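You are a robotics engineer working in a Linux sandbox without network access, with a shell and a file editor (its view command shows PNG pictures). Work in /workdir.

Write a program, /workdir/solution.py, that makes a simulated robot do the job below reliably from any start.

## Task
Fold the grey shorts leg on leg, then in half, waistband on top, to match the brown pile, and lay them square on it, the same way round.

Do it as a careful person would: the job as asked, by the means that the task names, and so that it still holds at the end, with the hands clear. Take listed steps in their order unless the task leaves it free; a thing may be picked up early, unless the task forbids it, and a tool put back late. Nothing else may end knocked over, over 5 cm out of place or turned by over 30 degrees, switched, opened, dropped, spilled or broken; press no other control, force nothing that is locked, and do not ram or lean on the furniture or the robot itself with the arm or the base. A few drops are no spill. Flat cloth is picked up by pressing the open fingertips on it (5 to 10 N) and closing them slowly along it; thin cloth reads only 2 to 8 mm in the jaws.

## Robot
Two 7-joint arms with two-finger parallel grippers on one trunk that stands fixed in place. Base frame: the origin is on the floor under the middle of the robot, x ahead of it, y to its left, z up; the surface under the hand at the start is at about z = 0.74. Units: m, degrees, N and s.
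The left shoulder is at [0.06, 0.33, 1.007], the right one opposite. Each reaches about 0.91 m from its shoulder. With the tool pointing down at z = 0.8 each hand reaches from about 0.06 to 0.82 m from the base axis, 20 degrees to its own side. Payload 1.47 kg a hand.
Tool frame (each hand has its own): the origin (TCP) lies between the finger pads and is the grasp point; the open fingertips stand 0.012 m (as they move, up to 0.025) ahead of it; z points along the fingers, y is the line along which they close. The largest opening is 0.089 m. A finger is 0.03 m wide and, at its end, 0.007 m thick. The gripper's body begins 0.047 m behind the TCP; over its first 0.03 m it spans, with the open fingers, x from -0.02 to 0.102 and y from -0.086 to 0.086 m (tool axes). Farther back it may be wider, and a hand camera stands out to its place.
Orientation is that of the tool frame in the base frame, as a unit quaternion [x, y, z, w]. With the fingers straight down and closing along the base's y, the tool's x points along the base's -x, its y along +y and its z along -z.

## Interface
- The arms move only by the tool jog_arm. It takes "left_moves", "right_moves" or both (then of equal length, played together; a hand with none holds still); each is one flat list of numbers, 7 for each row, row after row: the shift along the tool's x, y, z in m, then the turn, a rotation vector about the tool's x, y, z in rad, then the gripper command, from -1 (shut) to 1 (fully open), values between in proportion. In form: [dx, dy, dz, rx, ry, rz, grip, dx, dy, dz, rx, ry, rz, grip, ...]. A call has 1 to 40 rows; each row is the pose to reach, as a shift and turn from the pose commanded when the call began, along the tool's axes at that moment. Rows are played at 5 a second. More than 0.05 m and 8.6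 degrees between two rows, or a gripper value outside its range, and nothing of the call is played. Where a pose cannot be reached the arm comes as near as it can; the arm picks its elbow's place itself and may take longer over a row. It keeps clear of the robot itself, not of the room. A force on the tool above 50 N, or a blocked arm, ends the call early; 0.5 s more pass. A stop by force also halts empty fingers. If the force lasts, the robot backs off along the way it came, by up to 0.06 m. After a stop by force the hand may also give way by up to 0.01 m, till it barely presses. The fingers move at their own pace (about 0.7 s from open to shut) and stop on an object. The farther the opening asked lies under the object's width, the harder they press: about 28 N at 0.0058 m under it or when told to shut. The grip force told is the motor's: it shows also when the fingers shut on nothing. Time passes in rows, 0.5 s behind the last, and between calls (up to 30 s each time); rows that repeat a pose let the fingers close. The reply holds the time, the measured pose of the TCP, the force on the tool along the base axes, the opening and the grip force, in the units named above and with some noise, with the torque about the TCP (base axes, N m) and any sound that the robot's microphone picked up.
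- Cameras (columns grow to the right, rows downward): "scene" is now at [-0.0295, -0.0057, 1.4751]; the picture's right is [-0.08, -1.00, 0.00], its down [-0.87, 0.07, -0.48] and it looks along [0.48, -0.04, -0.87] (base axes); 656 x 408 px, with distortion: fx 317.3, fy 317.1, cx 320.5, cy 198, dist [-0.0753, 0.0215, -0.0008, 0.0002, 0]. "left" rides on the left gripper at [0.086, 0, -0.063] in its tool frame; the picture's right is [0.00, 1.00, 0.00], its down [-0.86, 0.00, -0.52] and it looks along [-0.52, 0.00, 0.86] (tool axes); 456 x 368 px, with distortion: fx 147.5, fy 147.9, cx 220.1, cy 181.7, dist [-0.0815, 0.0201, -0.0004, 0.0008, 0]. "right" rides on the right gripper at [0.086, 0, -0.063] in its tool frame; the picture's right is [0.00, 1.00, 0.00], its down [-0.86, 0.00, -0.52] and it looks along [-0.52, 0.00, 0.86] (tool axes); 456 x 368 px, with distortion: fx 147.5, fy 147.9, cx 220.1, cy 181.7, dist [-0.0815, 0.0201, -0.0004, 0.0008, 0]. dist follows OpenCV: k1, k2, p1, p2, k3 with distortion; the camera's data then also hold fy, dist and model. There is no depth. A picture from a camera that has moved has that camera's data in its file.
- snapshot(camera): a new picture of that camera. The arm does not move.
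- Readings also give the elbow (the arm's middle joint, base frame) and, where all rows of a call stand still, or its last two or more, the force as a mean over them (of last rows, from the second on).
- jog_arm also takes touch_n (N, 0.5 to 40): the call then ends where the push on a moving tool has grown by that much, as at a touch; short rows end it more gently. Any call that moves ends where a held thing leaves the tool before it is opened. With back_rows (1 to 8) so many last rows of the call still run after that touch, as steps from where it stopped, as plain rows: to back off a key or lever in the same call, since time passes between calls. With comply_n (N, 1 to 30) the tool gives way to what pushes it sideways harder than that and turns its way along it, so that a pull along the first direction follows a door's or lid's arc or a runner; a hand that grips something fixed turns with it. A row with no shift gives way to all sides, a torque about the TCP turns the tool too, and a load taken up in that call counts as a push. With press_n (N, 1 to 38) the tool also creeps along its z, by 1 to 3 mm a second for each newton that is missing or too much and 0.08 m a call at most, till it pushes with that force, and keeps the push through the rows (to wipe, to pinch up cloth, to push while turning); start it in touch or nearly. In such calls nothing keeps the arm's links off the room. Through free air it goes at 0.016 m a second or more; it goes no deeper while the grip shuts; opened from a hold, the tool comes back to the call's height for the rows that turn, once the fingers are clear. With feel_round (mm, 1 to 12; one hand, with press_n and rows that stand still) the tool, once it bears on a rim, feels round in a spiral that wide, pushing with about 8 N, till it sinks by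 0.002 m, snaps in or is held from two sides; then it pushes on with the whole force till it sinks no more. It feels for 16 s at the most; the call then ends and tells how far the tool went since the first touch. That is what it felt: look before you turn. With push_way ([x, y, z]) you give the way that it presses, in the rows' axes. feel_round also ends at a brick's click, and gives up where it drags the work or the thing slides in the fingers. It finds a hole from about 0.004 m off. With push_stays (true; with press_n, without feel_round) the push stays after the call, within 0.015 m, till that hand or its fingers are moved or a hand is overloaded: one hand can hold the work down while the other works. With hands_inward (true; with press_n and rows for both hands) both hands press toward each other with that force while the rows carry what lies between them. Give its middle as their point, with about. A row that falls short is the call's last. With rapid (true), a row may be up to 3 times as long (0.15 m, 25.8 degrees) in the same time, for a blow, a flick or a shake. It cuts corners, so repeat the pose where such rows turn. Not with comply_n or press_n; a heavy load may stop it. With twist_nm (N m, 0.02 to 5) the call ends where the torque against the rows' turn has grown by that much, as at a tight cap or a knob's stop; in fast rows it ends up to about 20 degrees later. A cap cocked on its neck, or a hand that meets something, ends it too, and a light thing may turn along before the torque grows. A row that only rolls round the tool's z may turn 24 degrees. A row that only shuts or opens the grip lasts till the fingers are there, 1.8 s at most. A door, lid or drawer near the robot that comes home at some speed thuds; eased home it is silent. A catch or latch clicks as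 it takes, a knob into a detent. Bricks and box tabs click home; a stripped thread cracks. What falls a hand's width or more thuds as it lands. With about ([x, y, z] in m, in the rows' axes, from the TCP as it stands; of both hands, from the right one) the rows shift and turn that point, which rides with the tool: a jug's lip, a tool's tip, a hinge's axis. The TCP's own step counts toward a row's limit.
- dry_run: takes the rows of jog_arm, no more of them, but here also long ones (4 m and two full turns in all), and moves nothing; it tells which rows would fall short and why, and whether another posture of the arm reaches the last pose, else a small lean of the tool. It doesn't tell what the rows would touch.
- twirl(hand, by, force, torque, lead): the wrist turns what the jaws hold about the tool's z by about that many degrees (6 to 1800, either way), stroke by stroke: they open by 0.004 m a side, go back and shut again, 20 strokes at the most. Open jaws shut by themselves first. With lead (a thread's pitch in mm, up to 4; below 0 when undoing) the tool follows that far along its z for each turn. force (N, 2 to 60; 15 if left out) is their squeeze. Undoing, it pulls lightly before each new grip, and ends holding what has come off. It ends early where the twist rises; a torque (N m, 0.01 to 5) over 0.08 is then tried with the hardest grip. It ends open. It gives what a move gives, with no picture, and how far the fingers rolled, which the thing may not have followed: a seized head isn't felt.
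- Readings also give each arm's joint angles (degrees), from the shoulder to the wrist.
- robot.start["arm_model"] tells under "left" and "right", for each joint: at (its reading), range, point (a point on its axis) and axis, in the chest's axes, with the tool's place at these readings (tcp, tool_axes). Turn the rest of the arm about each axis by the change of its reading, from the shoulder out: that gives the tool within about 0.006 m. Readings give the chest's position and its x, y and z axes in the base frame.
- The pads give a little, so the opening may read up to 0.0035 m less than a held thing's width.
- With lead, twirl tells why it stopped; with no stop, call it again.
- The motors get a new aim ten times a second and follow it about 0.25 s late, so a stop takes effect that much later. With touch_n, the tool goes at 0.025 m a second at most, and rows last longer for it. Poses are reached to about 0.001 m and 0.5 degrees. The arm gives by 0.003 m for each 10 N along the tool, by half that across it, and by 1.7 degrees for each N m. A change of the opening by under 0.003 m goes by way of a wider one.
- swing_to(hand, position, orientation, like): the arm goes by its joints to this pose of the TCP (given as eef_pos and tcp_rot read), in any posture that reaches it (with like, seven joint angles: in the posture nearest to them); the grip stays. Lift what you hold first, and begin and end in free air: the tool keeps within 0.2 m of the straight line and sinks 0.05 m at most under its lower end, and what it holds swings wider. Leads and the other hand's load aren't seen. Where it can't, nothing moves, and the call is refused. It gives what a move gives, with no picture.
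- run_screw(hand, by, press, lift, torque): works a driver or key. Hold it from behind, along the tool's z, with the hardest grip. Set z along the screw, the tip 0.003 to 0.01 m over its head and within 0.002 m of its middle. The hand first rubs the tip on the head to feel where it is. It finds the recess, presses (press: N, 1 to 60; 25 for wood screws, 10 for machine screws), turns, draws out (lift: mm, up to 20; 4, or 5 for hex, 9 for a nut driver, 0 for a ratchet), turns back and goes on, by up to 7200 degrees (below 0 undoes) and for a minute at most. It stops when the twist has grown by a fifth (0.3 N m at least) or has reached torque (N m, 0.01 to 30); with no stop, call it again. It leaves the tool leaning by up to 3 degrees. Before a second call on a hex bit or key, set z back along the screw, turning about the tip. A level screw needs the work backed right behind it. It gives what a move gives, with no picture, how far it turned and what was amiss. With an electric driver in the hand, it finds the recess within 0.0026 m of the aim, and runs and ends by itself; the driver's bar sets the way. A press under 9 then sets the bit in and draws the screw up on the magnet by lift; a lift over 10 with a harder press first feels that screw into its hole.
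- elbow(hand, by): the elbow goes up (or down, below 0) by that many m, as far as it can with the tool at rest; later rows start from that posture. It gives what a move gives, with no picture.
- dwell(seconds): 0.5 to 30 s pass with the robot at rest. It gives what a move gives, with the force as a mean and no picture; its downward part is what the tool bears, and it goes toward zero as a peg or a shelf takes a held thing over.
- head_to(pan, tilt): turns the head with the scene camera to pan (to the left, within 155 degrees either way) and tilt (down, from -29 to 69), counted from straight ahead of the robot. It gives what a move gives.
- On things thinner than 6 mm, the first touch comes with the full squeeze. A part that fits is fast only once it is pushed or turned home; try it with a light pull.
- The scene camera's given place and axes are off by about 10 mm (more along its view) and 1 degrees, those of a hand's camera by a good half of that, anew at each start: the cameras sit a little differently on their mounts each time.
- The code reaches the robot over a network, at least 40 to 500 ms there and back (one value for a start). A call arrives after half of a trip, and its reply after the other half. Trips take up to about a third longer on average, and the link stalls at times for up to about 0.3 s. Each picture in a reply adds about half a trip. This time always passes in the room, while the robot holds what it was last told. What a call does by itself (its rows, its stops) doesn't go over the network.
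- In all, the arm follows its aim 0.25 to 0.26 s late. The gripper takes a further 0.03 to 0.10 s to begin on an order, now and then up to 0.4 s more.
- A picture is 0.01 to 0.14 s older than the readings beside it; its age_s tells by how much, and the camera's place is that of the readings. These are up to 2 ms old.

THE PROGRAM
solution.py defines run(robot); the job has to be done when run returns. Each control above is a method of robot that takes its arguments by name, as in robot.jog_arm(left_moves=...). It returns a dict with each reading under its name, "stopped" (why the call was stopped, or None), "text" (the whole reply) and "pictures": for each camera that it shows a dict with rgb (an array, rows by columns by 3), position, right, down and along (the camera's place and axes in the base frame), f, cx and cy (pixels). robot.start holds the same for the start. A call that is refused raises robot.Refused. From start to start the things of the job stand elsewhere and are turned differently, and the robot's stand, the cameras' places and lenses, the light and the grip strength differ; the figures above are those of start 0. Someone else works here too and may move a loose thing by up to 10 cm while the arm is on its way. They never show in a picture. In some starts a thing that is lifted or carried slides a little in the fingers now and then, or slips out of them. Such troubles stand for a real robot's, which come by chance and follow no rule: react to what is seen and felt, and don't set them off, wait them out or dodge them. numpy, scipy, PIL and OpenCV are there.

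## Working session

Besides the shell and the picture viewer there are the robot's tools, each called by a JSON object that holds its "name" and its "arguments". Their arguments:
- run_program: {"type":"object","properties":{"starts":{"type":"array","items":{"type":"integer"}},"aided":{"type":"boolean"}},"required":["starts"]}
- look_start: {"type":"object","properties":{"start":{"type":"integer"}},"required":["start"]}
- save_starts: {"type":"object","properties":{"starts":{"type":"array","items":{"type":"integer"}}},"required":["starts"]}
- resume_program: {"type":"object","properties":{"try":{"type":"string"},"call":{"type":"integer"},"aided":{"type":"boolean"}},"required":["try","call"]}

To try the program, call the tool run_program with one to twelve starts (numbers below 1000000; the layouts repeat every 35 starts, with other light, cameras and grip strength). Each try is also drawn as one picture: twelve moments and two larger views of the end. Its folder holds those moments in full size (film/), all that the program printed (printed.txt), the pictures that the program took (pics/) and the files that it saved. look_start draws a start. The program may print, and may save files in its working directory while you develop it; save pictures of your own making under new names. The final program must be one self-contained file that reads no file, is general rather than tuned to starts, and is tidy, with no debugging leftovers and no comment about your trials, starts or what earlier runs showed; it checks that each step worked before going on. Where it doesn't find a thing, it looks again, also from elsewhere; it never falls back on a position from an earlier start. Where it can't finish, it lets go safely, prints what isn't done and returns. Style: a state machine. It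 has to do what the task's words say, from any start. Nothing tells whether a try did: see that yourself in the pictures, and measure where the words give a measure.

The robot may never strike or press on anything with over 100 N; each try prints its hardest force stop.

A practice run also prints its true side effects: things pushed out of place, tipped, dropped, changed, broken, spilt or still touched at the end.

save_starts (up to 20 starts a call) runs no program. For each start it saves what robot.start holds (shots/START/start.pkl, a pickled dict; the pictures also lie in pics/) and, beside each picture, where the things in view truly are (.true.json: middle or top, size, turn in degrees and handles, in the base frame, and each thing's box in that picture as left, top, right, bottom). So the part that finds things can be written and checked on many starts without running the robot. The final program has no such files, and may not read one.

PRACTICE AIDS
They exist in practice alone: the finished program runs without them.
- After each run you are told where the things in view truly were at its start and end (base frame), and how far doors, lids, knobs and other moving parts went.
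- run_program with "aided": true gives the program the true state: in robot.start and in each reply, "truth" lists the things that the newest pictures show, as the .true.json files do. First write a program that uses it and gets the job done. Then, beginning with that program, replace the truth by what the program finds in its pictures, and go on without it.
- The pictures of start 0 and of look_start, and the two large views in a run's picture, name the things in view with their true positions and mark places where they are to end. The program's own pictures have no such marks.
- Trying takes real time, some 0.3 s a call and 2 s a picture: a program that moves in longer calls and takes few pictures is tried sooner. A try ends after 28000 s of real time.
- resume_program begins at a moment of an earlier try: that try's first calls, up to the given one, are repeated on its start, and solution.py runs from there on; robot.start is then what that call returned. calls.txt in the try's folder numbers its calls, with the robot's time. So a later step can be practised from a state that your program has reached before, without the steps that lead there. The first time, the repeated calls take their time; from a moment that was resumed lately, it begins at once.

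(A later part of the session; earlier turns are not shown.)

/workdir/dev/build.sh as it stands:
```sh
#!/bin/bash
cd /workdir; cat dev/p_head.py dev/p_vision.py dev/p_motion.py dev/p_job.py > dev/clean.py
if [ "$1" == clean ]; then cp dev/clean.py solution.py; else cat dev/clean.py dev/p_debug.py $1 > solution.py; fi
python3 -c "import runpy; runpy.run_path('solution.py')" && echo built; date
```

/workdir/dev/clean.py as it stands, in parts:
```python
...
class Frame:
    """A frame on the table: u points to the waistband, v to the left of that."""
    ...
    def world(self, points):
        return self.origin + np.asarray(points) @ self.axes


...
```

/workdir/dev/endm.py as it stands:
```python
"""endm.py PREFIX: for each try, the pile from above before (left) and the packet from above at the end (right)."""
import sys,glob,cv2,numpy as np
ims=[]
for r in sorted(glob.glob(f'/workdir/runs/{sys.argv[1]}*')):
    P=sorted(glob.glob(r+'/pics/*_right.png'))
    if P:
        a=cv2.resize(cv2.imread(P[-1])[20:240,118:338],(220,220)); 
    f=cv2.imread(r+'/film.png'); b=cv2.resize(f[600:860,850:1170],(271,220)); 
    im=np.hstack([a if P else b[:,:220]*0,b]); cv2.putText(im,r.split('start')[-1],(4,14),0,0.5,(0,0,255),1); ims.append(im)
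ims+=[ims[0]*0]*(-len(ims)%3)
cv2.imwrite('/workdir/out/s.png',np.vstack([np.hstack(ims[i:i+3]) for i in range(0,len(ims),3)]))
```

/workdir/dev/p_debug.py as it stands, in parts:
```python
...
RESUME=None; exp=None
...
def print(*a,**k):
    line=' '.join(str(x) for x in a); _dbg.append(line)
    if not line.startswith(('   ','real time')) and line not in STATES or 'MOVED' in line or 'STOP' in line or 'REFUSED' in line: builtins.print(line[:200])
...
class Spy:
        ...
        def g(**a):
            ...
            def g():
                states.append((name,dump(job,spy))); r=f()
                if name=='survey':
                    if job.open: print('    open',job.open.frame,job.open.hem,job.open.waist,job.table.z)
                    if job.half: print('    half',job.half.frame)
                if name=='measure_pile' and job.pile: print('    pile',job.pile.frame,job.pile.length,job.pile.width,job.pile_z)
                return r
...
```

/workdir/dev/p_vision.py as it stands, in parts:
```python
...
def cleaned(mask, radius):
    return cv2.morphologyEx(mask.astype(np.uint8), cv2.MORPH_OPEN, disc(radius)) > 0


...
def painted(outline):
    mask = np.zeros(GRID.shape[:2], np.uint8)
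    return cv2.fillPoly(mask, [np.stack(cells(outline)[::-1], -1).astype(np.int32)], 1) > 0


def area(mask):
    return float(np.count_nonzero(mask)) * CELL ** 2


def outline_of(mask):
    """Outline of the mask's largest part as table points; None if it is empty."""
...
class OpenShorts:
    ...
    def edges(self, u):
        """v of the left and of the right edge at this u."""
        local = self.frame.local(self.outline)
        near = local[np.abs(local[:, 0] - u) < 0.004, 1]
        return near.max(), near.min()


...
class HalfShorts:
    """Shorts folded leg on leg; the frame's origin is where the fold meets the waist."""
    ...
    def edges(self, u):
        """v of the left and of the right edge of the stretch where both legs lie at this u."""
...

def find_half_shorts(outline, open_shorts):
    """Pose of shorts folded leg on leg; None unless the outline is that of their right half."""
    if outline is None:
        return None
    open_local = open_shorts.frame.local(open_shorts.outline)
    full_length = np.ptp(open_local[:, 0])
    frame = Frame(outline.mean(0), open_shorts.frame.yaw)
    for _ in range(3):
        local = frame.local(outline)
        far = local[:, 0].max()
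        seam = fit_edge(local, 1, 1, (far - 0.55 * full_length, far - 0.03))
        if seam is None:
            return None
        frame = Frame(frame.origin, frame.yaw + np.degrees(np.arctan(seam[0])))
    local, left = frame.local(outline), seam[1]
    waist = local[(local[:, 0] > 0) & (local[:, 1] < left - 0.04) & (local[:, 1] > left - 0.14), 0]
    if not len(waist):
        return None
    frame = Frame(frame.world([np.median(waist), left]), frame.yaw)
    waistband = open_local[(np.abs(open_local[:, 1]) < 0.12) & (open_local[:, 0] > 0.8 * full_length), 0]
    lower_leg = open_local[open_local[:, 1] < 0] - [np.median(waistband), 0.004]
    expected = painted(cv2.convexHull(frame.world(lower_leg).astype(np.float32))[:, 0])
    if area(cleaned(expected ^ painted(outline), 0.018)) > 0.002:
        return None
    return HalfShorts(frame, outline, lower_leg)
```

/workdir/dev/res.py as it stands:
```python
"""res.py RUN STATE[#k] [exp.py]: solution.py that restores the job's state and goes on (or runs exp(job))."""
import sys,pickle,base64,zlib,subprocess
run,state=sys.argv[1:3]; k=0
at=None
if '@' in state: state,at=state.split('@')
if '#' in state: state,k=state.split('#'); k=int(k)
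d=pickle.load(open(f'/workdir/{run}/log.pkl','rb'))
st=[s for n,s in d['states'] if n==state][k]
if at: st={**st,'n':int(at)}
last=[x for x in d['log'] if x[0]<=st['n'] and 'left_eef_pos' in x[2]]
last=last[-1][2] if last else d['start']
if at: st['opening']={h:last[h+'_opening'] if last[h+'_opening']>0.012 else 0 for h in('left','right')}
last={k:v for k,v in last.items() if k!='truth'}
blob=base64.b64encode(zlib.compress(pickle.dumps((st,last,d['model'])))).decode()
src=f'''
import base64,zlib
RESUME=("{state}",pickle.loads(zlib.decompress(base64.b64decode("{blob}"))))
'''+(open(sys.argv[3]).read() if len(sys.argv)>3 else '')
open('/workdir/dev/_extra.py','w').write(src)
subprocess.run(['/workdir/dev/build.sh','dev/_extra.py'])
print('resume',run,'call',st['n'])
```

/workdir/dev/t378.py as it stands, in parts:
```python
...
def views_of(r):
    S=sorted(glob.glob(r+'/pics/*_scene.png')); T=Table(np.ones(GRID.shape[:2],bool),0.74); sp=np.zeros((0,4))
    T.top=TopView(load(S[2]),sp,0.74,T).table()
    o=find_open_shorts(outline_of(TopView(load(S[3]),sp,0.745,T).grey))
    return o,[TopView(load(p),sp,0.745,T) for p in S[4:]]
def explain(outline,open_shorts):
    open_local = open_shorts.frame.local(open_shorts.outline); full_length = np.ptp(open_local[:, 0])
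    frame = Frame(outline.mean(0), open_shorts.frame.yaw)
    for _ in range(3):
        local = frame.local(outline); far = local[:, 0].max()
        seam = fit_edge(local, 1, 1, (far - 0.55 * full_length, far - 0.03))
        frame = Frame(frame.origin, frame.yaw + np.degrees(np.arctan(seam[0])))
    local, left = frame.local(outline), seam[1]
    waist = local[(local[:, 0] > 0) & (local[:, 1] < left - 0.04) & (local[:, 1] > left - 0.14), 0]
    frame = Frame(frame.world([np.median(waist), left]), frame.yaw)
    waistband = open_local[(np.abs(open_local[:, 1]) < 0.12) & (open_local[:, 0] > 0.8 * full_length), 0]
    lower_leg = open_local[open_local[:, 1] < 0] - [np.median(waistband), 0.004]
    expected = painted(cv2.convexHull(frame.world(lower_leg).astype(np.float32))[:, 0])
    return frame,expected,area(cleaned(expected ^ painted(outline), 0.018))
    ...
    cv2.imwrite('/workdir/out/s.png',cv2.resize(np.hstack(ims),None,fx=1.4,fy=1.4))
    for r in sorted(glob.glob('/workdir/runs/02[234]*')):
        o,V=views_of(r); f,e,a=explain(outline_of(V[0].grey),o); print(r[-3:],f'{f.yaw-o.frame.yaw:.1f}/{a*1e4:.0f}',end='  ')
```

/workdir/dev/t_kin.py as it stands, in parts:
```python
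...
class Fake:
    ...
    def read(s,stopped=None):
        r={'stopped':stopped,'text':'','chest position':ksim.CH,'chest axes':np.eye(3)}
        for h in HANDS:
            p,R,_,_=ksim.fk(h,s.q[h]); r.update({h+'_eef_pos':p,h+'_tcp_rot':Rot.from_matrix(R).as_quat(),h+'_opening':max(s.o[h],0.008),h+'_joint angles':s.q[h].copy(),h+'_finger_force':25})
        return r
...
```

View /workdir/out/s.png

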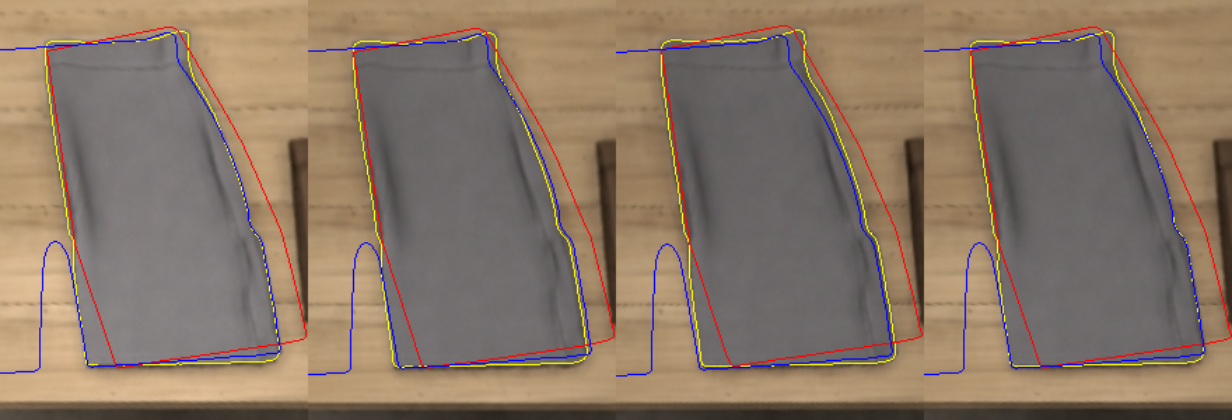

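```bash
cd /workdir/dev; python3 - <<'E'
s=open('p_vision.py').read()
a=s[s.index("    expected = painted(cv2.convexHull(frame.world(lower_leg)"):]
b='''
    def misfit(leg):
        return painted(cv2.convexHull(frame.world(leg).astype(np.float32))[:, 0]) ^ painted(outline)

    # The fold may run somewhat aslant of the lower leg.
    lower_leg = min((Frame(np.zeros(2), slant).world(lower_leg) for slant in range(-7, 8)), key=lambda leg: area(misfit(leg)))
    return HalfShorts(frame, outline, lower_leg) if area(cleaned(misfit(lower_leg), 0.018)) < 0.002 else None
'''
open('p_vision.py','w').write(s.replace(a,b))
E
tail -32 p_vision.py; cat > t_half.py <<'E'
from t378 import *
import time
old={}; exec(''.join(open(f'/workdir/dev/v5/p_{n}.py').read() for n in('head','vision')),old)
for r in sorted(glob.glob('/workdir/runs/02[234]*')):
    o,V=views_of(r); out=[]
    for v in (V if r.endswith('378') else V[:1]):
        ol=outline_of(v.grey); t=time.time(); h=find_half_shorts(ol,o); t=time.time()-t; g=old['find_half_shorts'](ol,o)
        out.append('NONE' if h is None else 'new' if g is None else f'{(h.edges(-0.273)[1]-g.edges(-0.273)[1])*1000:.0f}')
    print(r[-3:],*out,end=' | ')
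print('\ntime',t,'open shorts taken for half:',find_half_shorts(o.outline,o))
E
python3 t_half.py; ./build.sh
```

```text
        lower = self.lower_leg[np.abs(self.lower_leg[:, 0] - u) < 0.012, 1]
        return np.median(near[near > middle]), max(np.median(near[near < middle]), lower.min())


def find_half_shorts(outline, open_shorts):
    """Pose of shorts folded leg on leg; None unless the outline is that of their right half."""
    if outline is None:
        return None
    open_local = open_shorts.frame.local(open_shorts.outline)
    full_length = np.ptp(open_local[:, 0])
    frame = Frame(outline.mean(0), open_shorts.frame.yaw)
    for _ in range(3):
        local = frame.local(outline)
        far = local[:, 0].max()
        seam = fit_edge(local, 1, 1, (far - 0.55 * full_length, far - 0.03))
        if seam is None:
            return None
        frame = Frame(frame.origin, frame.yaw + np.degrees(np.arctan(seam[0])))
    local, left = frame.local(outline), seam[1]
    waist = local[(local[:, 0] > 0) & (local[:, 1] < left - 0.04) & (local[:, 1] > left - 0.14), 0]
    if not len(waist):
        return None
    frame = Frame(frame.world([np.median(waist), left]), frame.yaw)
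    waistband = open_local[(np.abs(open_local[:, 1]) < 0.12) & (open_local[:, 0] > 0.8 * full_length), 0]
    lower_leg = open_local[open_local[:, 1] < 0] - [np.median(waistband), 0.004]

    def misfit(leg):
        return painted(cv2.convexHull(frame.world(leg).astype(np.float32))[:, 0]) ^ painted(outline)

    # The fold may run somewhat aslant of the lower leg.
    lower_leg = min((Frame(np.zeros(2), slant).world(lower_leg) for slant in range(-7, 8)), key=lambda leg: area(misfit(leg)))
    return HalfShorts(frame, outline, lower_leg) if area(cleaned(misfit(lower_leg), 0.018)) < 0.002 else None
350 0 | 351 0 | 352 0 | 353 0 | 354 0 | 355 0 | 356 0 | 357 0 | 358 0 | 359 0 | 360 0 | 361 3 | 362 0 | 363 1 | 364 0 | 365 0 | 366 0 | 367 0 | 368 0 | 369 0 | 370 0 | 371 0 | 372 0 | 373 0 | 374 0 | 375 0 | 376 0 | 377 1 | 378 new new 0 new | 379 0 | 380 0 | 381 0 | 382 1 | 383 0 | 384 0 | 
time 0.005911588668823242 open shorts taken for half: None
built
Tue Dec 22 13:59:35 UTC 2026
```

{"name": "run_program", "arguments": {"starts": [378], "aided": true}}

```text
start 378: the program ran to its end; ended at 194 s after 87 calls; force stops 0; side effects: none; picture: runs/025_start378/film.png
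truly, at the start (base frame, m): grey work shorts middle [0.503, 0.12, 0.743], its own corners (two of the hem, then the upper outer ends) [[0.244, 0.42, 0.746], [0.288, -0.213, 0.746], [0.758, -0.061, 0.747], [0.73, 0.331, 0.751]], the middle of its top edge [0.744, 0.137, 0.742], 100% lying open; folded brown shorts middle [0.467, -0.395, 0.764], turned -84.0 degrees; folded brown shorts middle [0.472, -0.388, 0.748], turned -86.0 degrees; blue wash basket middle [0.76, 0.63, 0.78], turned -90.0 degrees
truly, at the end (base frame, m): grey work shorts middle [0.457, -0.381, 0.782], its own corners (two of the hem, then the upper outer ends) [[0.526, -0.487, 0.773], [0.567, -0.519, 0.764], [0.613, -0.44, 0.773], [0.59, -0.434, 0.803]], the middle of its top edge [0.602, -0.248, 0.787], 30% lying open; folded brown shorts middle [0.467, -0.395, 0.764], turned -84.0 degrees; folded brown shorts middle [0.472, -0.388, 0.748], turned -86.0 degrees
  0.287 x 0.284 m on a pile of 0.274 x 0.303 m, 2 mm along, 0 mm across, turned by -0 degrees
Done.
```

```bash
cd /workdir/dev; python3 half.py 025; python3 ev.py 025; python3 -c "
import cv2,numpy as np
a=cv2.imread('/workdir/out/h.png')[:380,:280]; b=cv2.imread('/workdir/out/s.png')[:336,:336]
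cv2.imwrite('/workdir/out/s.png',np.hstack([a,cv2.resize(b,(380,380))]))"
cat > /tmp/e.py <<'E'
BRUSH=0.0105
E
python3 res.py runs/025_start378 smooth /tmp/e.py
```

```text
378 hem [-11.  41.] 0.755 waist [-19.   5.] neck v 0
built
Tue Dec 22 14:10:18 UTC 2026
resume runs/025_start378 call 31
```

View /workdir/out/s.png

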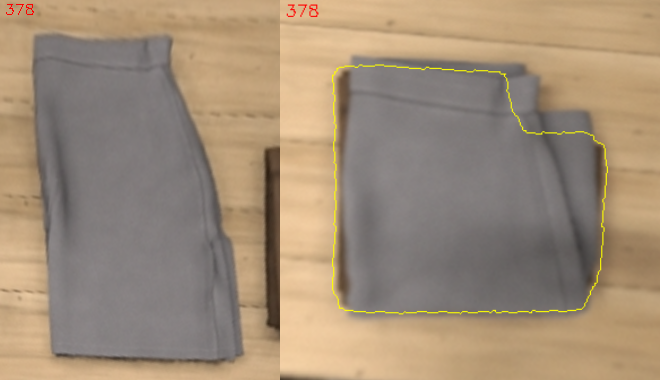

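{"name": "resume_program", "arguments": {"try": "runs/025_start378", "call": 31, "aided": true}}

```text
start 378: the program ran to its end; ended at 197 s after 56 calls; force stops 0; side effects: none; picture: runs/026_start378/film.png
truly, at the start (base frame, m): grey work shorts middle [0.503, 0.12, 0.743], its own corners (two of the hem, then the upper outer ends) [[0.244, 0.42, 0.746], [0.288, -0.213, 0.746], [0.758, -0.061, 0.747], [0.73, 0.331, 0.751]], the middle of its top edge [0.744, 0.137, 0.742], 100% lying open; folded brown shorts middle [0.467, -0.395, 0.764], turned -84.0 degrees; folded brown shorts middle [0.472, -0.388, 0.748], turned -86.0 degrees; blue wash basket middle [0.76, 0.63, 0.78], turned -90.0 degrees
truly, at the end (base frame, m): grey work shorts middle [0.457, -0.381, 0.782], its own corners (two of the hem, then the upper outer ends) [[0.514, -0.491, 0.773], [0.568, -0.528, 0.768], [0.616, -0.436, 0.774], [0.594, -0.435, 0.799]], the middle of its top edge [0.602, -0.246, 0.787], 31% lying open; folded brown shorts middle [0.467, -0.395, 0.764], turned -84.0 degrees; folded brown shorts middle [0.472, -0.388, 0.748], turned -86.0 degrees
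  0.286 x 0.285 m on a pile of 0.273 x 0.301 m, 2 mm along, -1 mm across, turned by 0 degrees
Done.
```

```bash
cd /workdir; grep -m1 -A1 "camera': 'scene'" runs/026_start378/debug.txt | cut -c1-220; grep -A14 "^fold_legs" runs/025_start378/debug.txt | cut -c1-150 | head -8; python3 - <<'E'
import cv2,glob,numpy as np
S=sorted(glob.glob('/workdir/runs/026_start378/pics/*_scene.png')); print([s[-13:] for s in S])
F=sorted(glob.glob('/workdir/runs/024_start378/film/05*'))[0]; f=cv2.imread(F); k=f.shape[1]/656
a=cv2.resize(f[int(100*k):int(280*k),int(220*k):int(420*k)],(500,450),interpolation=cv2.INTER_CUBIC)
b=cv2.resize(cv2.imread([s for s in S if int(s[-13:-10])>40][0])[100:280,220:420],(500,450),interpolation=cv2.INTER_CUBIC)
cv2.imwrite('/workdir/out/s.png',np.hstack([a,b]))
E
```

```text
   [56] snapshot {'camera': 'scene'}
       truth [0.51, -0.022, 0.746] own [[0.277, -0.178, 0.754], [0.289, -0.213, 0.742], [0.757, -0.06, 0.745], [0.738, -0.058, 0.764]] neck [0.741, 0.133, 0.748] top 0.775 open 0.51
fold_legs
   [28] jog_arm t=59.7 L [ 0.725 -0.019  0.785] o=7.5/17 F=[-1. -0. -0.] | R [ 0.307 -0.176  0.788] o=2.4/28 F=[0. 0. 1.] 
   [29] jog_arm t=61.0 L [ 0.725 -0.019  0.785] o=34.8/0 F=[ 0. -0.  0.] | R [ 0.307 -0.176  0.788] o=35.1/0 F=[ 1. -1. -0.] 
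   [30] jog_arm t=62.8 L [ 0.725 -0.019  0.877] o=34.8/0 F=[ 0. -0. -0.] | R [ 0.312 -0.216  0.879] o=35.1/0 F=[-0. -0. -0.] 
   [31] jog_arm t=65.9 L [0.516 0.27  1.103] o=34.8/0 F=[-0.  0.  0.] 
smooth
   [32] jog_arm t=68.7 L [0.514 0.056 0.791] o=0.0/23 F=[0. 1. 0.] | R [ 0.521 -0.049  0.781] o=0.0/21 F=[ 1. -0. -0.] 
   [33] jog_arm t=72.0 L [0.515 0.056 0.767] o=0.0/22 F=[1. 0. 2.] touch
['074_scene.png', '076_scene.png', '091_scene.png']
```

View /workdir/out/s.png

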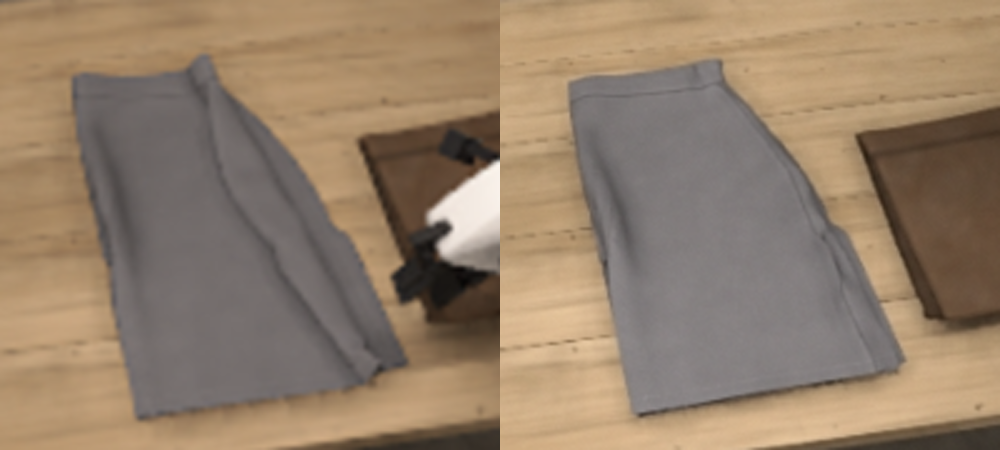

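```bash
cd /workdir/dev; grep -n "^BRUSH" p_job.py; ./build.sh clean; mkdir -p v6; cp p_*.py ../solution.py v6/; diff v5/solution.py ../solution.py; grep -c "RESUME\|Spy\|truth" ../solution.py; grep -n "#" ../solution.py | cut -c1-150
```

```text
6:BRUSH = 0.0135          # height of the fingertips as they smooth the top leg
built
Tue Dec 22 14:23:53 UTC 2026
419,422c419,425
<     expected = painted(cv2.convexHull(frame.world(lower_leg).astype(np.float32))[:, 0])
<     if area(cleaned(expected ^ painted(outline), 0.018)) > 0.002:
<         return None
<     return HalfShorts(frame, outline, lower_leg)
---
> 
>     def misfit(leg):
>         return painted(cv2.convexHull(frame.world(leg).astype(np.float32))[:, 0]) ^ painted(outline)
> 
>     # The fold may run somewhat aslant of the lower leg.
>     lower_leg = min((Frame(np.zeros(2), slant).world(lower_leg) for slant in range(-7, 8)), key=lambda leg: area(misfit(leg)))
>     return HalfShorts(frame, outline, lower_leg) if area(cleaned(misfit(lower_leg), 0.018)) < 0.002 else None
0
15:TIP = 0.025             # shut fingertips, ahead of the TCP
16:HAND_CAMERA = (0.086, 0, -0.088)    # from the shut fingertips, in the tool's axes
17:WRIST_BACK = 0.247      # wrist, behind the TCP along the tool
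18:WRIST_ASIDE = 0.076     # wrist, off the tool's axis
19:WRIST_REACH = 0.641     # wrist, from the shoulder with the arm all but straight
59:# ---------------------------------------------------------------- seeing
148:    top: np.ndarray     # mask
249:    frame: Frame            # origin at the middle of the hem line
250:    outline: np.ndarray     # this and the corners are in the base frame
387:    lower_leg: np.ndarray   # its outline, in the frame
423:    # The fold may run somewhat aslant of the lower leg.
427:# ---------------------------------------------------------------- moving
439:    tip: np.ndarray     # of the shut fingers
501:    # reach
544:    # motion
635:# ---------------------------------------------------------------- the job
637:BITE = 0.038            # cloth gathered at a corner
638:END_INSET = 0.022       # of the fingers' middle from the hem and from the waist
639:BRUSH = 0.0135          # height of the fingertips as they smooth the top leg
640:STROKES = (0.5, 0.24, 0.74, 0.04, 0.95)     # where they do so, in shares of the way from hem to waist
641:RIDGE = 0.085           # cloth gathered along the cross fold
642:SIDE_INSET = 0.028      # of the fingers' middle from the cross fold's ends
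643:BOTH_LEGS = 0.0058      # least opening of jaws that hold a ridge of both legs
644:LEAD = 0.015            # laying down begins this far behind the pile, so that all layers are drawn taut
645:ROLL = {"left": 35, "right": 0}     # lean of the fingers along the cross fold, for the left arm's reach
646:PITCH = {"left": 0, "right": 20}    # their lean away from the robot as they lay it down
650:MOST_TILT = 22          # of the cross fold as it is laid down
656:    left: np.ndarray    # the left hand's fingertips
658:    tilt: float = 0.0   # right end up
659:    laid: float = 0.0   # share of the shorts that lies on the pile
704:    # looking
739:    # states
850:            # The hands near each other as they rise, so that cloth drawn taut between them falls off.
```

{"name": "run_program", "arguments": {"starts": [385,387,390,397,403,404,409,410,412,413,414,448]}}

```text
start 385: the program ran to its end; ended at 199 s after 86 calls; force stops 0; side effects: none; picture: runs/027_start385/film.png
truly, at the start (base frame, m): grey work shorts middle [0.503, 0.02, 0.743], its own corners (two of the hem, then the upper outer ends) [[0.244, 0.32, 0.746], [0.288, -0.313, 0.746], [0.758, -0.161, 0.747], [0.73, 0.231, 0.751]], the middle of its top edge [0.744, 0.037, 0.742], 100% lying open
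truly, at the end (base frame, m): grey work shorts middle [0.401, -0.496, 0.784], its own corners (two of the hem, then the upper outer ends) [[0.466, -0.62, 0.774], [0.535, -0.624, 0.77], [0.561, -0.517, 0.776], [0.551, -0.515, 0.798]], the middle of its top edge [0.511, -0.33, 0.785], 30% lying open; folded brown shorts middle [0.417, -0.513, 0.764], turned -75.0 degrees; folded brown shorts middle [0.421, -0.506, 0.748], turned -78.0 degrees
prepare
survey
take_hem
take_waist
fold_legs
smooth
survey
measure_pile
take_middle
lift
carry
lay
inspect
  0.272 x 0.292 m on a pile of 0.271 x 0.301 m, -0 mm along, 5 mm across, turned by 1 degrees
Done.

start 387: the program ran to its end; ended at 200 s after 90 calls; force stops 0; side effects: none; picture: runs/027_start387/film.png
truly, at the start (base frame, m): grey work shorts middle [0.553, 0.07, 0.743], its own corners (two of the hem, then the upper outer ends) [[0.293, 0.37, 0.746], [0.338, -0.263, 0.746], [0.808, -0.111, 0.747], [0.78, 0.281, 0.751]], the middle of its top edge [0.794, 0.087, 0.742], 100% lying open
truly, at the end (base frame, m): grey work shorts middle [0.577, -0.456, 0.782], its own corners (two of the hem, then the upper outer ends) [[0.638, -0.609, 0.774], [0.662, -0.61, 0.785], [0.741, -0.499, 0.773], [0.721, -0.512, 0.792]], the middle of its top edge [0.726, -0.324, 0.795], 31% lying open; folded brown shorts middle [0.589, -0.476, 0.764], turned -88.0 degrees; folded brown shorts middle [0.594, -0.47, 0.748], turned -91.0 degrees
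prepare
survey
take_hem
take_waist
fold_legs
smooth
survey
measure_pile
take_middle
lift
carry
lay
inspect
  0.288 x 0.296 m on a pile of 0.275 x 0.304 m, 2 mm along, 4 mm across, turned by 1 degrees
Done.

start 390: the program ran to its end; ended at 196 s after 86 calls; force stops 0; side effects: none; picture: runs/027_start390/film.png
truly, at the start (base frame, m): grey work shorts middle [0.503, 0.02, 0.743], its own corners (two of the hem, then the upper outer ends) [[0.244, 0.32, 0.746], [0.288, -0.313, 0.746], [0.758, -0.161, 0.747], [0.73, 0.231, 0.751]], the middle of its top edge [0.744, 0.037, 0.742], 100% lying open; folded brown shorts middle [0.522, -0.528, 0.764], turned -95.0 degrees; folded brown shorts middle [0.528, -0.523, 0.748], turned -97.0 degrees
truly, at the end (base frame, m): grey work shorts middle [0.506, -0.497, 0.781], its own corners (two of the hem, then the upper outer ends) [[0.535, -0.68, 0.777], [0.568, -0.676, 0.778], [0.674, -0.534, 0.776], [0.663, -0.527, 0.791]], the middle of its top edge [0.656, -0.35, 0.78], 33% lying open; folded brown shorts middle [0.522, -0.528, 0.764], turned -95.0 degrees; folded brown shorts middle [0.528, -0.523, 0.748], turned -97.0 degrees
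prepare
survey
take_hem
take_waist
fold_legs
smooth
survey
measure_pile
take_middle
lift
carry
lay
inspect
  0.293 x 0.333 m on a pile of 0.274 x 0.305 m, -2 mm along, 7 mm across, turned by 5 degrees
Done.

start 397: the program ran to its end; ended at 200 s after 84 calls; force stops 0; side effects: none; picture: runs/027_start397/film.png
truly, at the start (base frame, m): grey work shorts middle [0.503, 0.02, 0.743], its own corners (two of the hem, then the upper outer ends) [[0.244, 0.32, 0.746], [0.288, -0.313, 0.746], [0.758, -0.161, 0.747], [0.73, 0.231, 0.751]], the middle of its top edge [0.744, 0.037, 0.742], 100% lying open
truly, at the end (base frame, m): grey work shorts middle [0.454, -0.512, 0.781], its own corners (two of the hem, then the upper outer ends) [[0.555, -0.632, 0.773], [0.576, -0.673, 0.762], [0.621, -0.525, 0.775], [0.601, -0.518, 0.794]], the middle of its top edge [0.563, -0.339, 0.78], 33% lying open; folded brown shorts middle [0.466, -0.531, 0.764], turned -76.0 degrees; folded brown shorts middle [0.47, -0.524, 0.748], turned -79.0 degrees
prepare
survey
take_hem
take_waist
fold_legs
smooth
survey
measure_pile
take_middle
lift
carry
lay
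inspect
  0.282 x 0.319 m on a pile of 0.273 x 0.301 m, 4 mm along, -2 mm across, turned by 2 degrees
Done.

start 403: the program ran to its end; ended at 224 s after 90 calls; force stops 0; side effects: none; picture: runs/027_start403/film.png
truly, at the start (base frame, m): grey work shorts middle [0.503, -0.03, 0.743], its own corners (two of the hem, then the upper outer ends) [[0.244, 0.27, 0.746], [0.288, -0.363, 0.746], [0.758, -0.211, 0.747], [0.73, 0.181, 0.751]], the middle of its top edge [0.744, -0.013, 0.742], 100% lying open; blue wash basket middle [0.76, 0.48, 0.78], turned -90.0 degrees
truly, at the end (base frame, m): grey work shorts middle [0.48, -0.578, 0.781], its own corners (two of the hem, then the upper outer ends) [[0.581, -0.718, 0.779], [0.597, -0.708, 0.796], [0.644, -0.574, 0.774], [0.629, -0.604, 0.794]], the middle of its top edge [0.599, -0.427, 0.786], 32% lying open
prepare
survey
take_hem
take_waist
fold_legs
smooth
survey
measure_pile
take_middle
lift
carry
lay
inspect
  0.282 x 0.302 m on a pile of 0.273 x 0.303 m, 2 mm along, -4 mm across, turned by 0 degrees
Done.

start 404: the program ran to its end; ended at 198 s after 88 calls; force stops 0; side effects: none; picture: runs/027_start404/film.png
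truly, at the start (base frame, m): grey work shorts middle [0.503, -0.08, 0.743], its own corners (two of the hem, then the upper outer ends) [[0.244, 0.22, 0.746], [0.288, -0.413, 0.746], [0.758, -0.261, 0.747], [0.73, 0.131, 0.751]], the middle of its top edge [0.744, -0.063, 0.742], 100% lying open; folded brown shorts middle [0.444, -0.607, 0.764], turned -99.0 degrees; folded brown shorts middle [0.451, -0.602, 0.748], turned -102.0 degrees
truly, at the end (base frame, m): grey work shorts middle [0.433, -0.587, 0.782], its own corners (two of the hem, then the upper outer ends) [[0.474, -0.748, 0.776], [0.499, -0.757, 0.781], [0.573, -0.672, 0.775], [0.565, -0.66, 0.795]], the middle of its top edge [0.599, -0.475, 0.777], 30% lying open; blue wash basket middle [0.76, 0.43, 0.78], turned -90.0 degrees
prepare
survey
take_hem
take_waist
fold_legs
smooth
survey
measure_pile
take_middle
lift
carry
lay
inspect
  0.277 x 0.291 m on a pile of 0.274 x 0.302 m, -6 mm along, 0 mm across, turned by 1 degrees
Done.

start 409: the program ran to its end; ended at 222 s after 90 calls; force stops 0; side effects: none; picture: runs/027_start409/film.png
truly, at the start (base frame, m): grey work shorts middle [0.553, 0.07, 0.743], its own corners (two of the hem, then the upper outer ends) [[0.293, 0.37, 0.746], [0.338, -0.263, 0.746], [0.808, -0.111, 0.747], [0.78, 0.281, 0.751]], the middle of its top edge [0.794, 0.087, 0.742], 100% lying open; folded brown shorts middle [0.515, -0.463, 0.764], turned -102.0 degrees; folded brown shorts middle [0.522, -0.458, 0.748], turned -105.0 degrees; blue wash basket middle [0.81, 0.58, 0.78], turned -90.0 degrees
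truly, at the end (base frame, m): grey work shorts middle [0.505, -0.436, 0.781], its own corners (two of the hem, then the upper outer ends) [[0.529, -0.611, 0.774], [0.553, -0.613, 0.789], [0.651, -0.509, 0.775], [0.629, -0.521, 0.793]], the middle of its top edge [0.672, -0.335, 0.786], 31% lying open; folded brown shorts middle [0.515, -0.463, 0.764], turned -102.0 degrees; folded brown shorts middle [0.522, -0.458, 0.748], turned -105.0 degrees
prepare
survey
take_hem
take_waist
fold_legs
smooth
survey
measure_pile
take_middle
lift
carry
lay
inspect
  0.283 x 0.310 m on a pile of 0.273 x 0.303 m, -5 mm along, 5 mm across, turned by 2 degrees
Done.

start 410: the program ran to its end; ended at 189 s after 86 calls; force stops 0; side effects: none; picture: runs/027_start410/film.png
truly, at the start (base frame, m): grey work shorts middle [0.503, 0.02, 0.743], its own corners (two of the hem, then the upper outer ends) [[0.244, 0.32, 0.746], [0.288, -0.313, 0.746], [0.758, -0.161, 0.747], [0.73, 0.231, 0.751]], the middle of its top edge [0.744, 0.037, 0.742], 100% lying open; folded brown shorts middle [0.472, -0.528, 0.764], turned -107.0 degrees; folded brown shorts middle [0.479, -0.524, 0.748], turned -110.0 degrees
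truly, at the end (base frame, m): grey work shorts middle [0.462, -0.507, 0.782], its own corners (two of the hem, then the upper outer ends) [[0.45, -0.641, 0.774], [0.497, -0.683, 0.773], [0.588, -0.61, 0.775], [0.581, -0.6, 0.791]], the middle of its top edge [0.646, -0.425, 0.786], 30% lying open; folded brown shorts middle [0.472, -0.528, 0.764], turned -107.0 degrees; folded brown shorts middle [0.479, -0.524, 0.748], turned -110.0 degrees
prepare
survey
take_hem
take_waist
fold_legs
smooth
survey
measure_pile
take_middle
lift
carry
lay
inspect
  0.277 x 0.295 m on a pile of 0.273 x 0.302 m, -6 mm along, 2 mm across, turned by 1 degrees
Done.

start 412: the program ran to its end; ended at 187 s after 84 calls; force stops 0; side effects: none; picture: runs/027_start412/film.png
truly, at the start (base frame, m): grey work shorts middle [0.503, 0.02, 0.743], its own corners (two of the hem, then the upper outer ends) [[0.244, 0.32, 0.746], [0.288, -0.313, 0.746], [0.758, -0.161, 0.747], [0.73, 0.231, 0.751]], the middle of its top edge [0.744, 0.037, 0.742], 100% lying open; folded brown shorts middle [0.473, -0.527, 0.764], turned -107.0 degrees; folded brown shorts middle [0.48, -0.522, 0.748], turned -109.0 degrees
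truly, at the end (base frame, m): grey work shorts middle [0.469, -0.503, 0.782], its own corners (two of the hem, then the upper outer ends) [[0.481, -0.679, 0.774], [0.522, -0.678, 0.77], [0.599, -0.602, 0.774], [0.589, -0.599, 0.794]], the middle of its top edge [0.65, -0.419, 0.792], 32% lying open; folded brown shorts middle [0.473, -0.527, 0.764], turned -107.0 degrees; folded brown shorts middle [0.48, -0.522, 0.748], turned -109.0 degrees
prepare
survey
take_hem
take_waist
fold_legs
smooth
survey
measure_pile
take_middle
lift
carry
lay
inspect
  0.280 x 0.300 m on a pile of 0.272 x 0.303 m, -1 mm along, 4 mm across, turned by 1 degrees
Done.

start 413: the program ran to its end; ended at 193 s after 87 calls; force stops 0; side effects: none; picture: runs/027_start413/film.png
truly, at the start (base frame, m): grey work shorts middle [0.503, 0.12, 0.743], its own corners (two of the hem, then the upper outer ends) [[0.243, 0.42, 0.746], [0.288, -0.213, 0.746], [0.758, -0.061, 0.747], [0.73, 0.331, 0.751]], the middle of its top edge [0.744, 0.137, 0.742], 100% lying open; folded brown shorts middle [0.467, -0.395, 0.764], turned -84.0 degrees; folded brown shorts middle [0.472, -0.388, 0.748], turned -86.0 degrees
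truly, at the end (base frame, m): grey work shorts middle [0.453, -0.376, 0.782], its own corners (two of the hem, then the upper outer ends) [[0.526, -0.509, 0.773], [0.56, -0.526, 0.782], [0.618, -0.401, 0.776], [0.6, -0.417, 0.794]], the middle of its top edge [0.587, -0.23, 0.793], 31% lying open; folded brown shorts middle [0.467, -0.395, 0.764], turned -84.0 degrees; folded brown shorts middle [0.472, -0.388, 0.748], turned -86.0 degrees
prepare
survey
take_hem
take_waist
fold_legs
smooth
survey
measure_pile
take_middle
lift
carry
lay
inspect
  0.284 x 0.297 m on a pile of 0.273 x 0.302 m, 1 mm along, 2 mm across, turned by 3 degrees
Done.

start 414: the program ran to its end; ended at 192 s after 86 calls; force stops 0; side effects: none; picture: runs/027_start414/film.png
truly, at the start (base frame, m): grey work shorts middle [0.503, 0.02, 0.743], its own corners (two of the hem, then the upper outer ends) [[0.244, 0.32, 0.746], [0.288, -0.313, 0.746], [0.758, -0.161, 0.747], [0.73, 0.231, 0.751]], the middle of its top edge [0.744, 0.037, 0.742], 100% lying open; folded brown shorts middle [0.5, -0.505, 0.764], turned -97.0 degrees; folded brown shorts middle [0.507, -0.5, 0.748], turned -100.0 degrees
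truly, at the end (base frame, m): grey work shorts middle [0.492, -0.481, 0.781], its own corners (two of the hem, then the upper outer ends) [[0.54, -0.658, 0.773], [0.56, -0.65, 0.78], [0.647, -0.542, 0.775], [0.626, -0.552, 0.788]], the middle of its top edge [0.655, -0.368, 0.785], 32% lying open; folded brown shorts middle [0.5, -0.505, 0.764], turned -97.0 degrees; folded brown shorts middle [0.507, -0.5, 0.748], turned -100.0 degrees
prepare
survey
take_hem
take_waist
fold_legs
smooth
survey
measure_pile
take_middle
lift
carry
lay
inspect
  0.284 x 0.306 m on a pile of 0.273 x 0.302 m, 2 mm along, 5 mm across, turned by 2 degrees
Done.

start 448: the program ran to its end; ended at 214 s after 92 calls; force stops 0; side effects: none; picture: runs/027_start448/film.png
truly, at the start (base frame, m): grey work shorts middle [0.503, 0.12, 0.743], its own corners (two of the hem, then the upper outer ends) [[0.244, 0.42, 0.746], [0.288, -0.213, 0.746], [0.758, -0.061, 0.747], [0.73, 0.331, 0.751]], the middle of its top edge [0.744, 0.137, 0.742], 100% lying open; folded brown shorts middle [0.467, -0.395, 0.764], turned -84.0 degrees; folded brown shorts middle [0.472, -0.388, 0.748], turned -86.0 degrees
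truly, at the end (base frame, m): grey work shorts middle [0.457, -0.372, 0.781], its own corners (two of the hem, then the upper outer ends) [[0.54, -0.501, 0.773], [0.559, -0.513, 0.796], [0.62, -0.395, 0.773], [0.604, -0.418, 0.791]], the middle of its top edge [0.59, -0.231, 0.788], 31% lying open; folded brown shorts middle [0.467, -0.395, 0.764], turned -84.0 degrees; folded brown shorts middle [0.472, -0.388, 0.748], turned -86.0 degrees
prepare
survey
take_hem
take_waist
fold_legs
smooth
survey
measure_pile
take_middle
lift
carry
lay
inspect
  0.280 x 0.299 m on a pile of 0.272 x 0.301 m, 5 mm along, 6 mm across, turned by 3 degrees
Done.
```

```bash
cd /workdir; cmp solution.py runs/027_start448/solution.py && echo same; python3 dev/endm.py 027
```

```text
same
```

View /workdir/out/s.png

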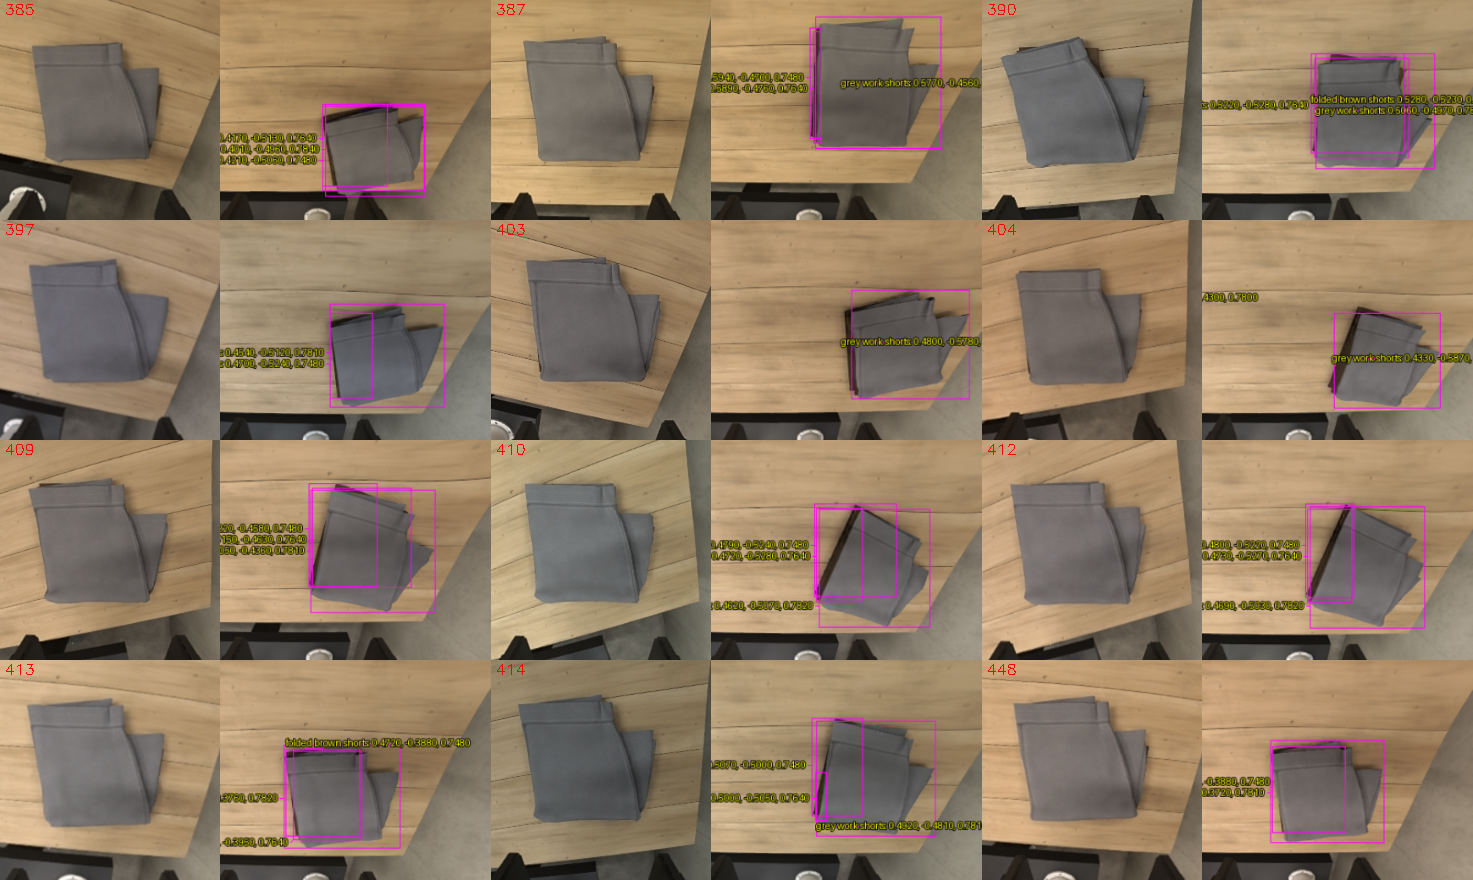

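```bash
cd /workdir && ls && ls dev dev/v6 && cmp solution.py dev/v6/solution.py && echo same && wc -l solution.py && ls -d */ | head -50
```

```text
dev
out
pics
runs
shots
solution.py
start0
dev:
_extra.py
build.sh
clean.py
col.py
e1.py
e2.py
e3.py
e4.py
e5.py
endm.py
ev.py
ev1.py
faults.py
fin.py
geo.py
half.py
hem.py
kin.py
ksim.py
lay.py
lib0.py
mont.py
ov.py
p_debug.py
p_head.py
p_job.py
p_motion.py
p_vision.py
piles.py
pr.sh
res.py
sheet.py
t378.py
t_ch.py
t_half.py
t_k2.py
t_kin.py
t_rel.py
t_sur.py
t_vis.py
t_x.py
v2
v5
v6
var.py
x1.py

dev/v6:
p_debug.py
p_head.py
p_job.py
p_motion.py
p_vision.py
solution.py
same
974 solution.py
dev/
out/
pics/
runs/
shots/
start0/
```

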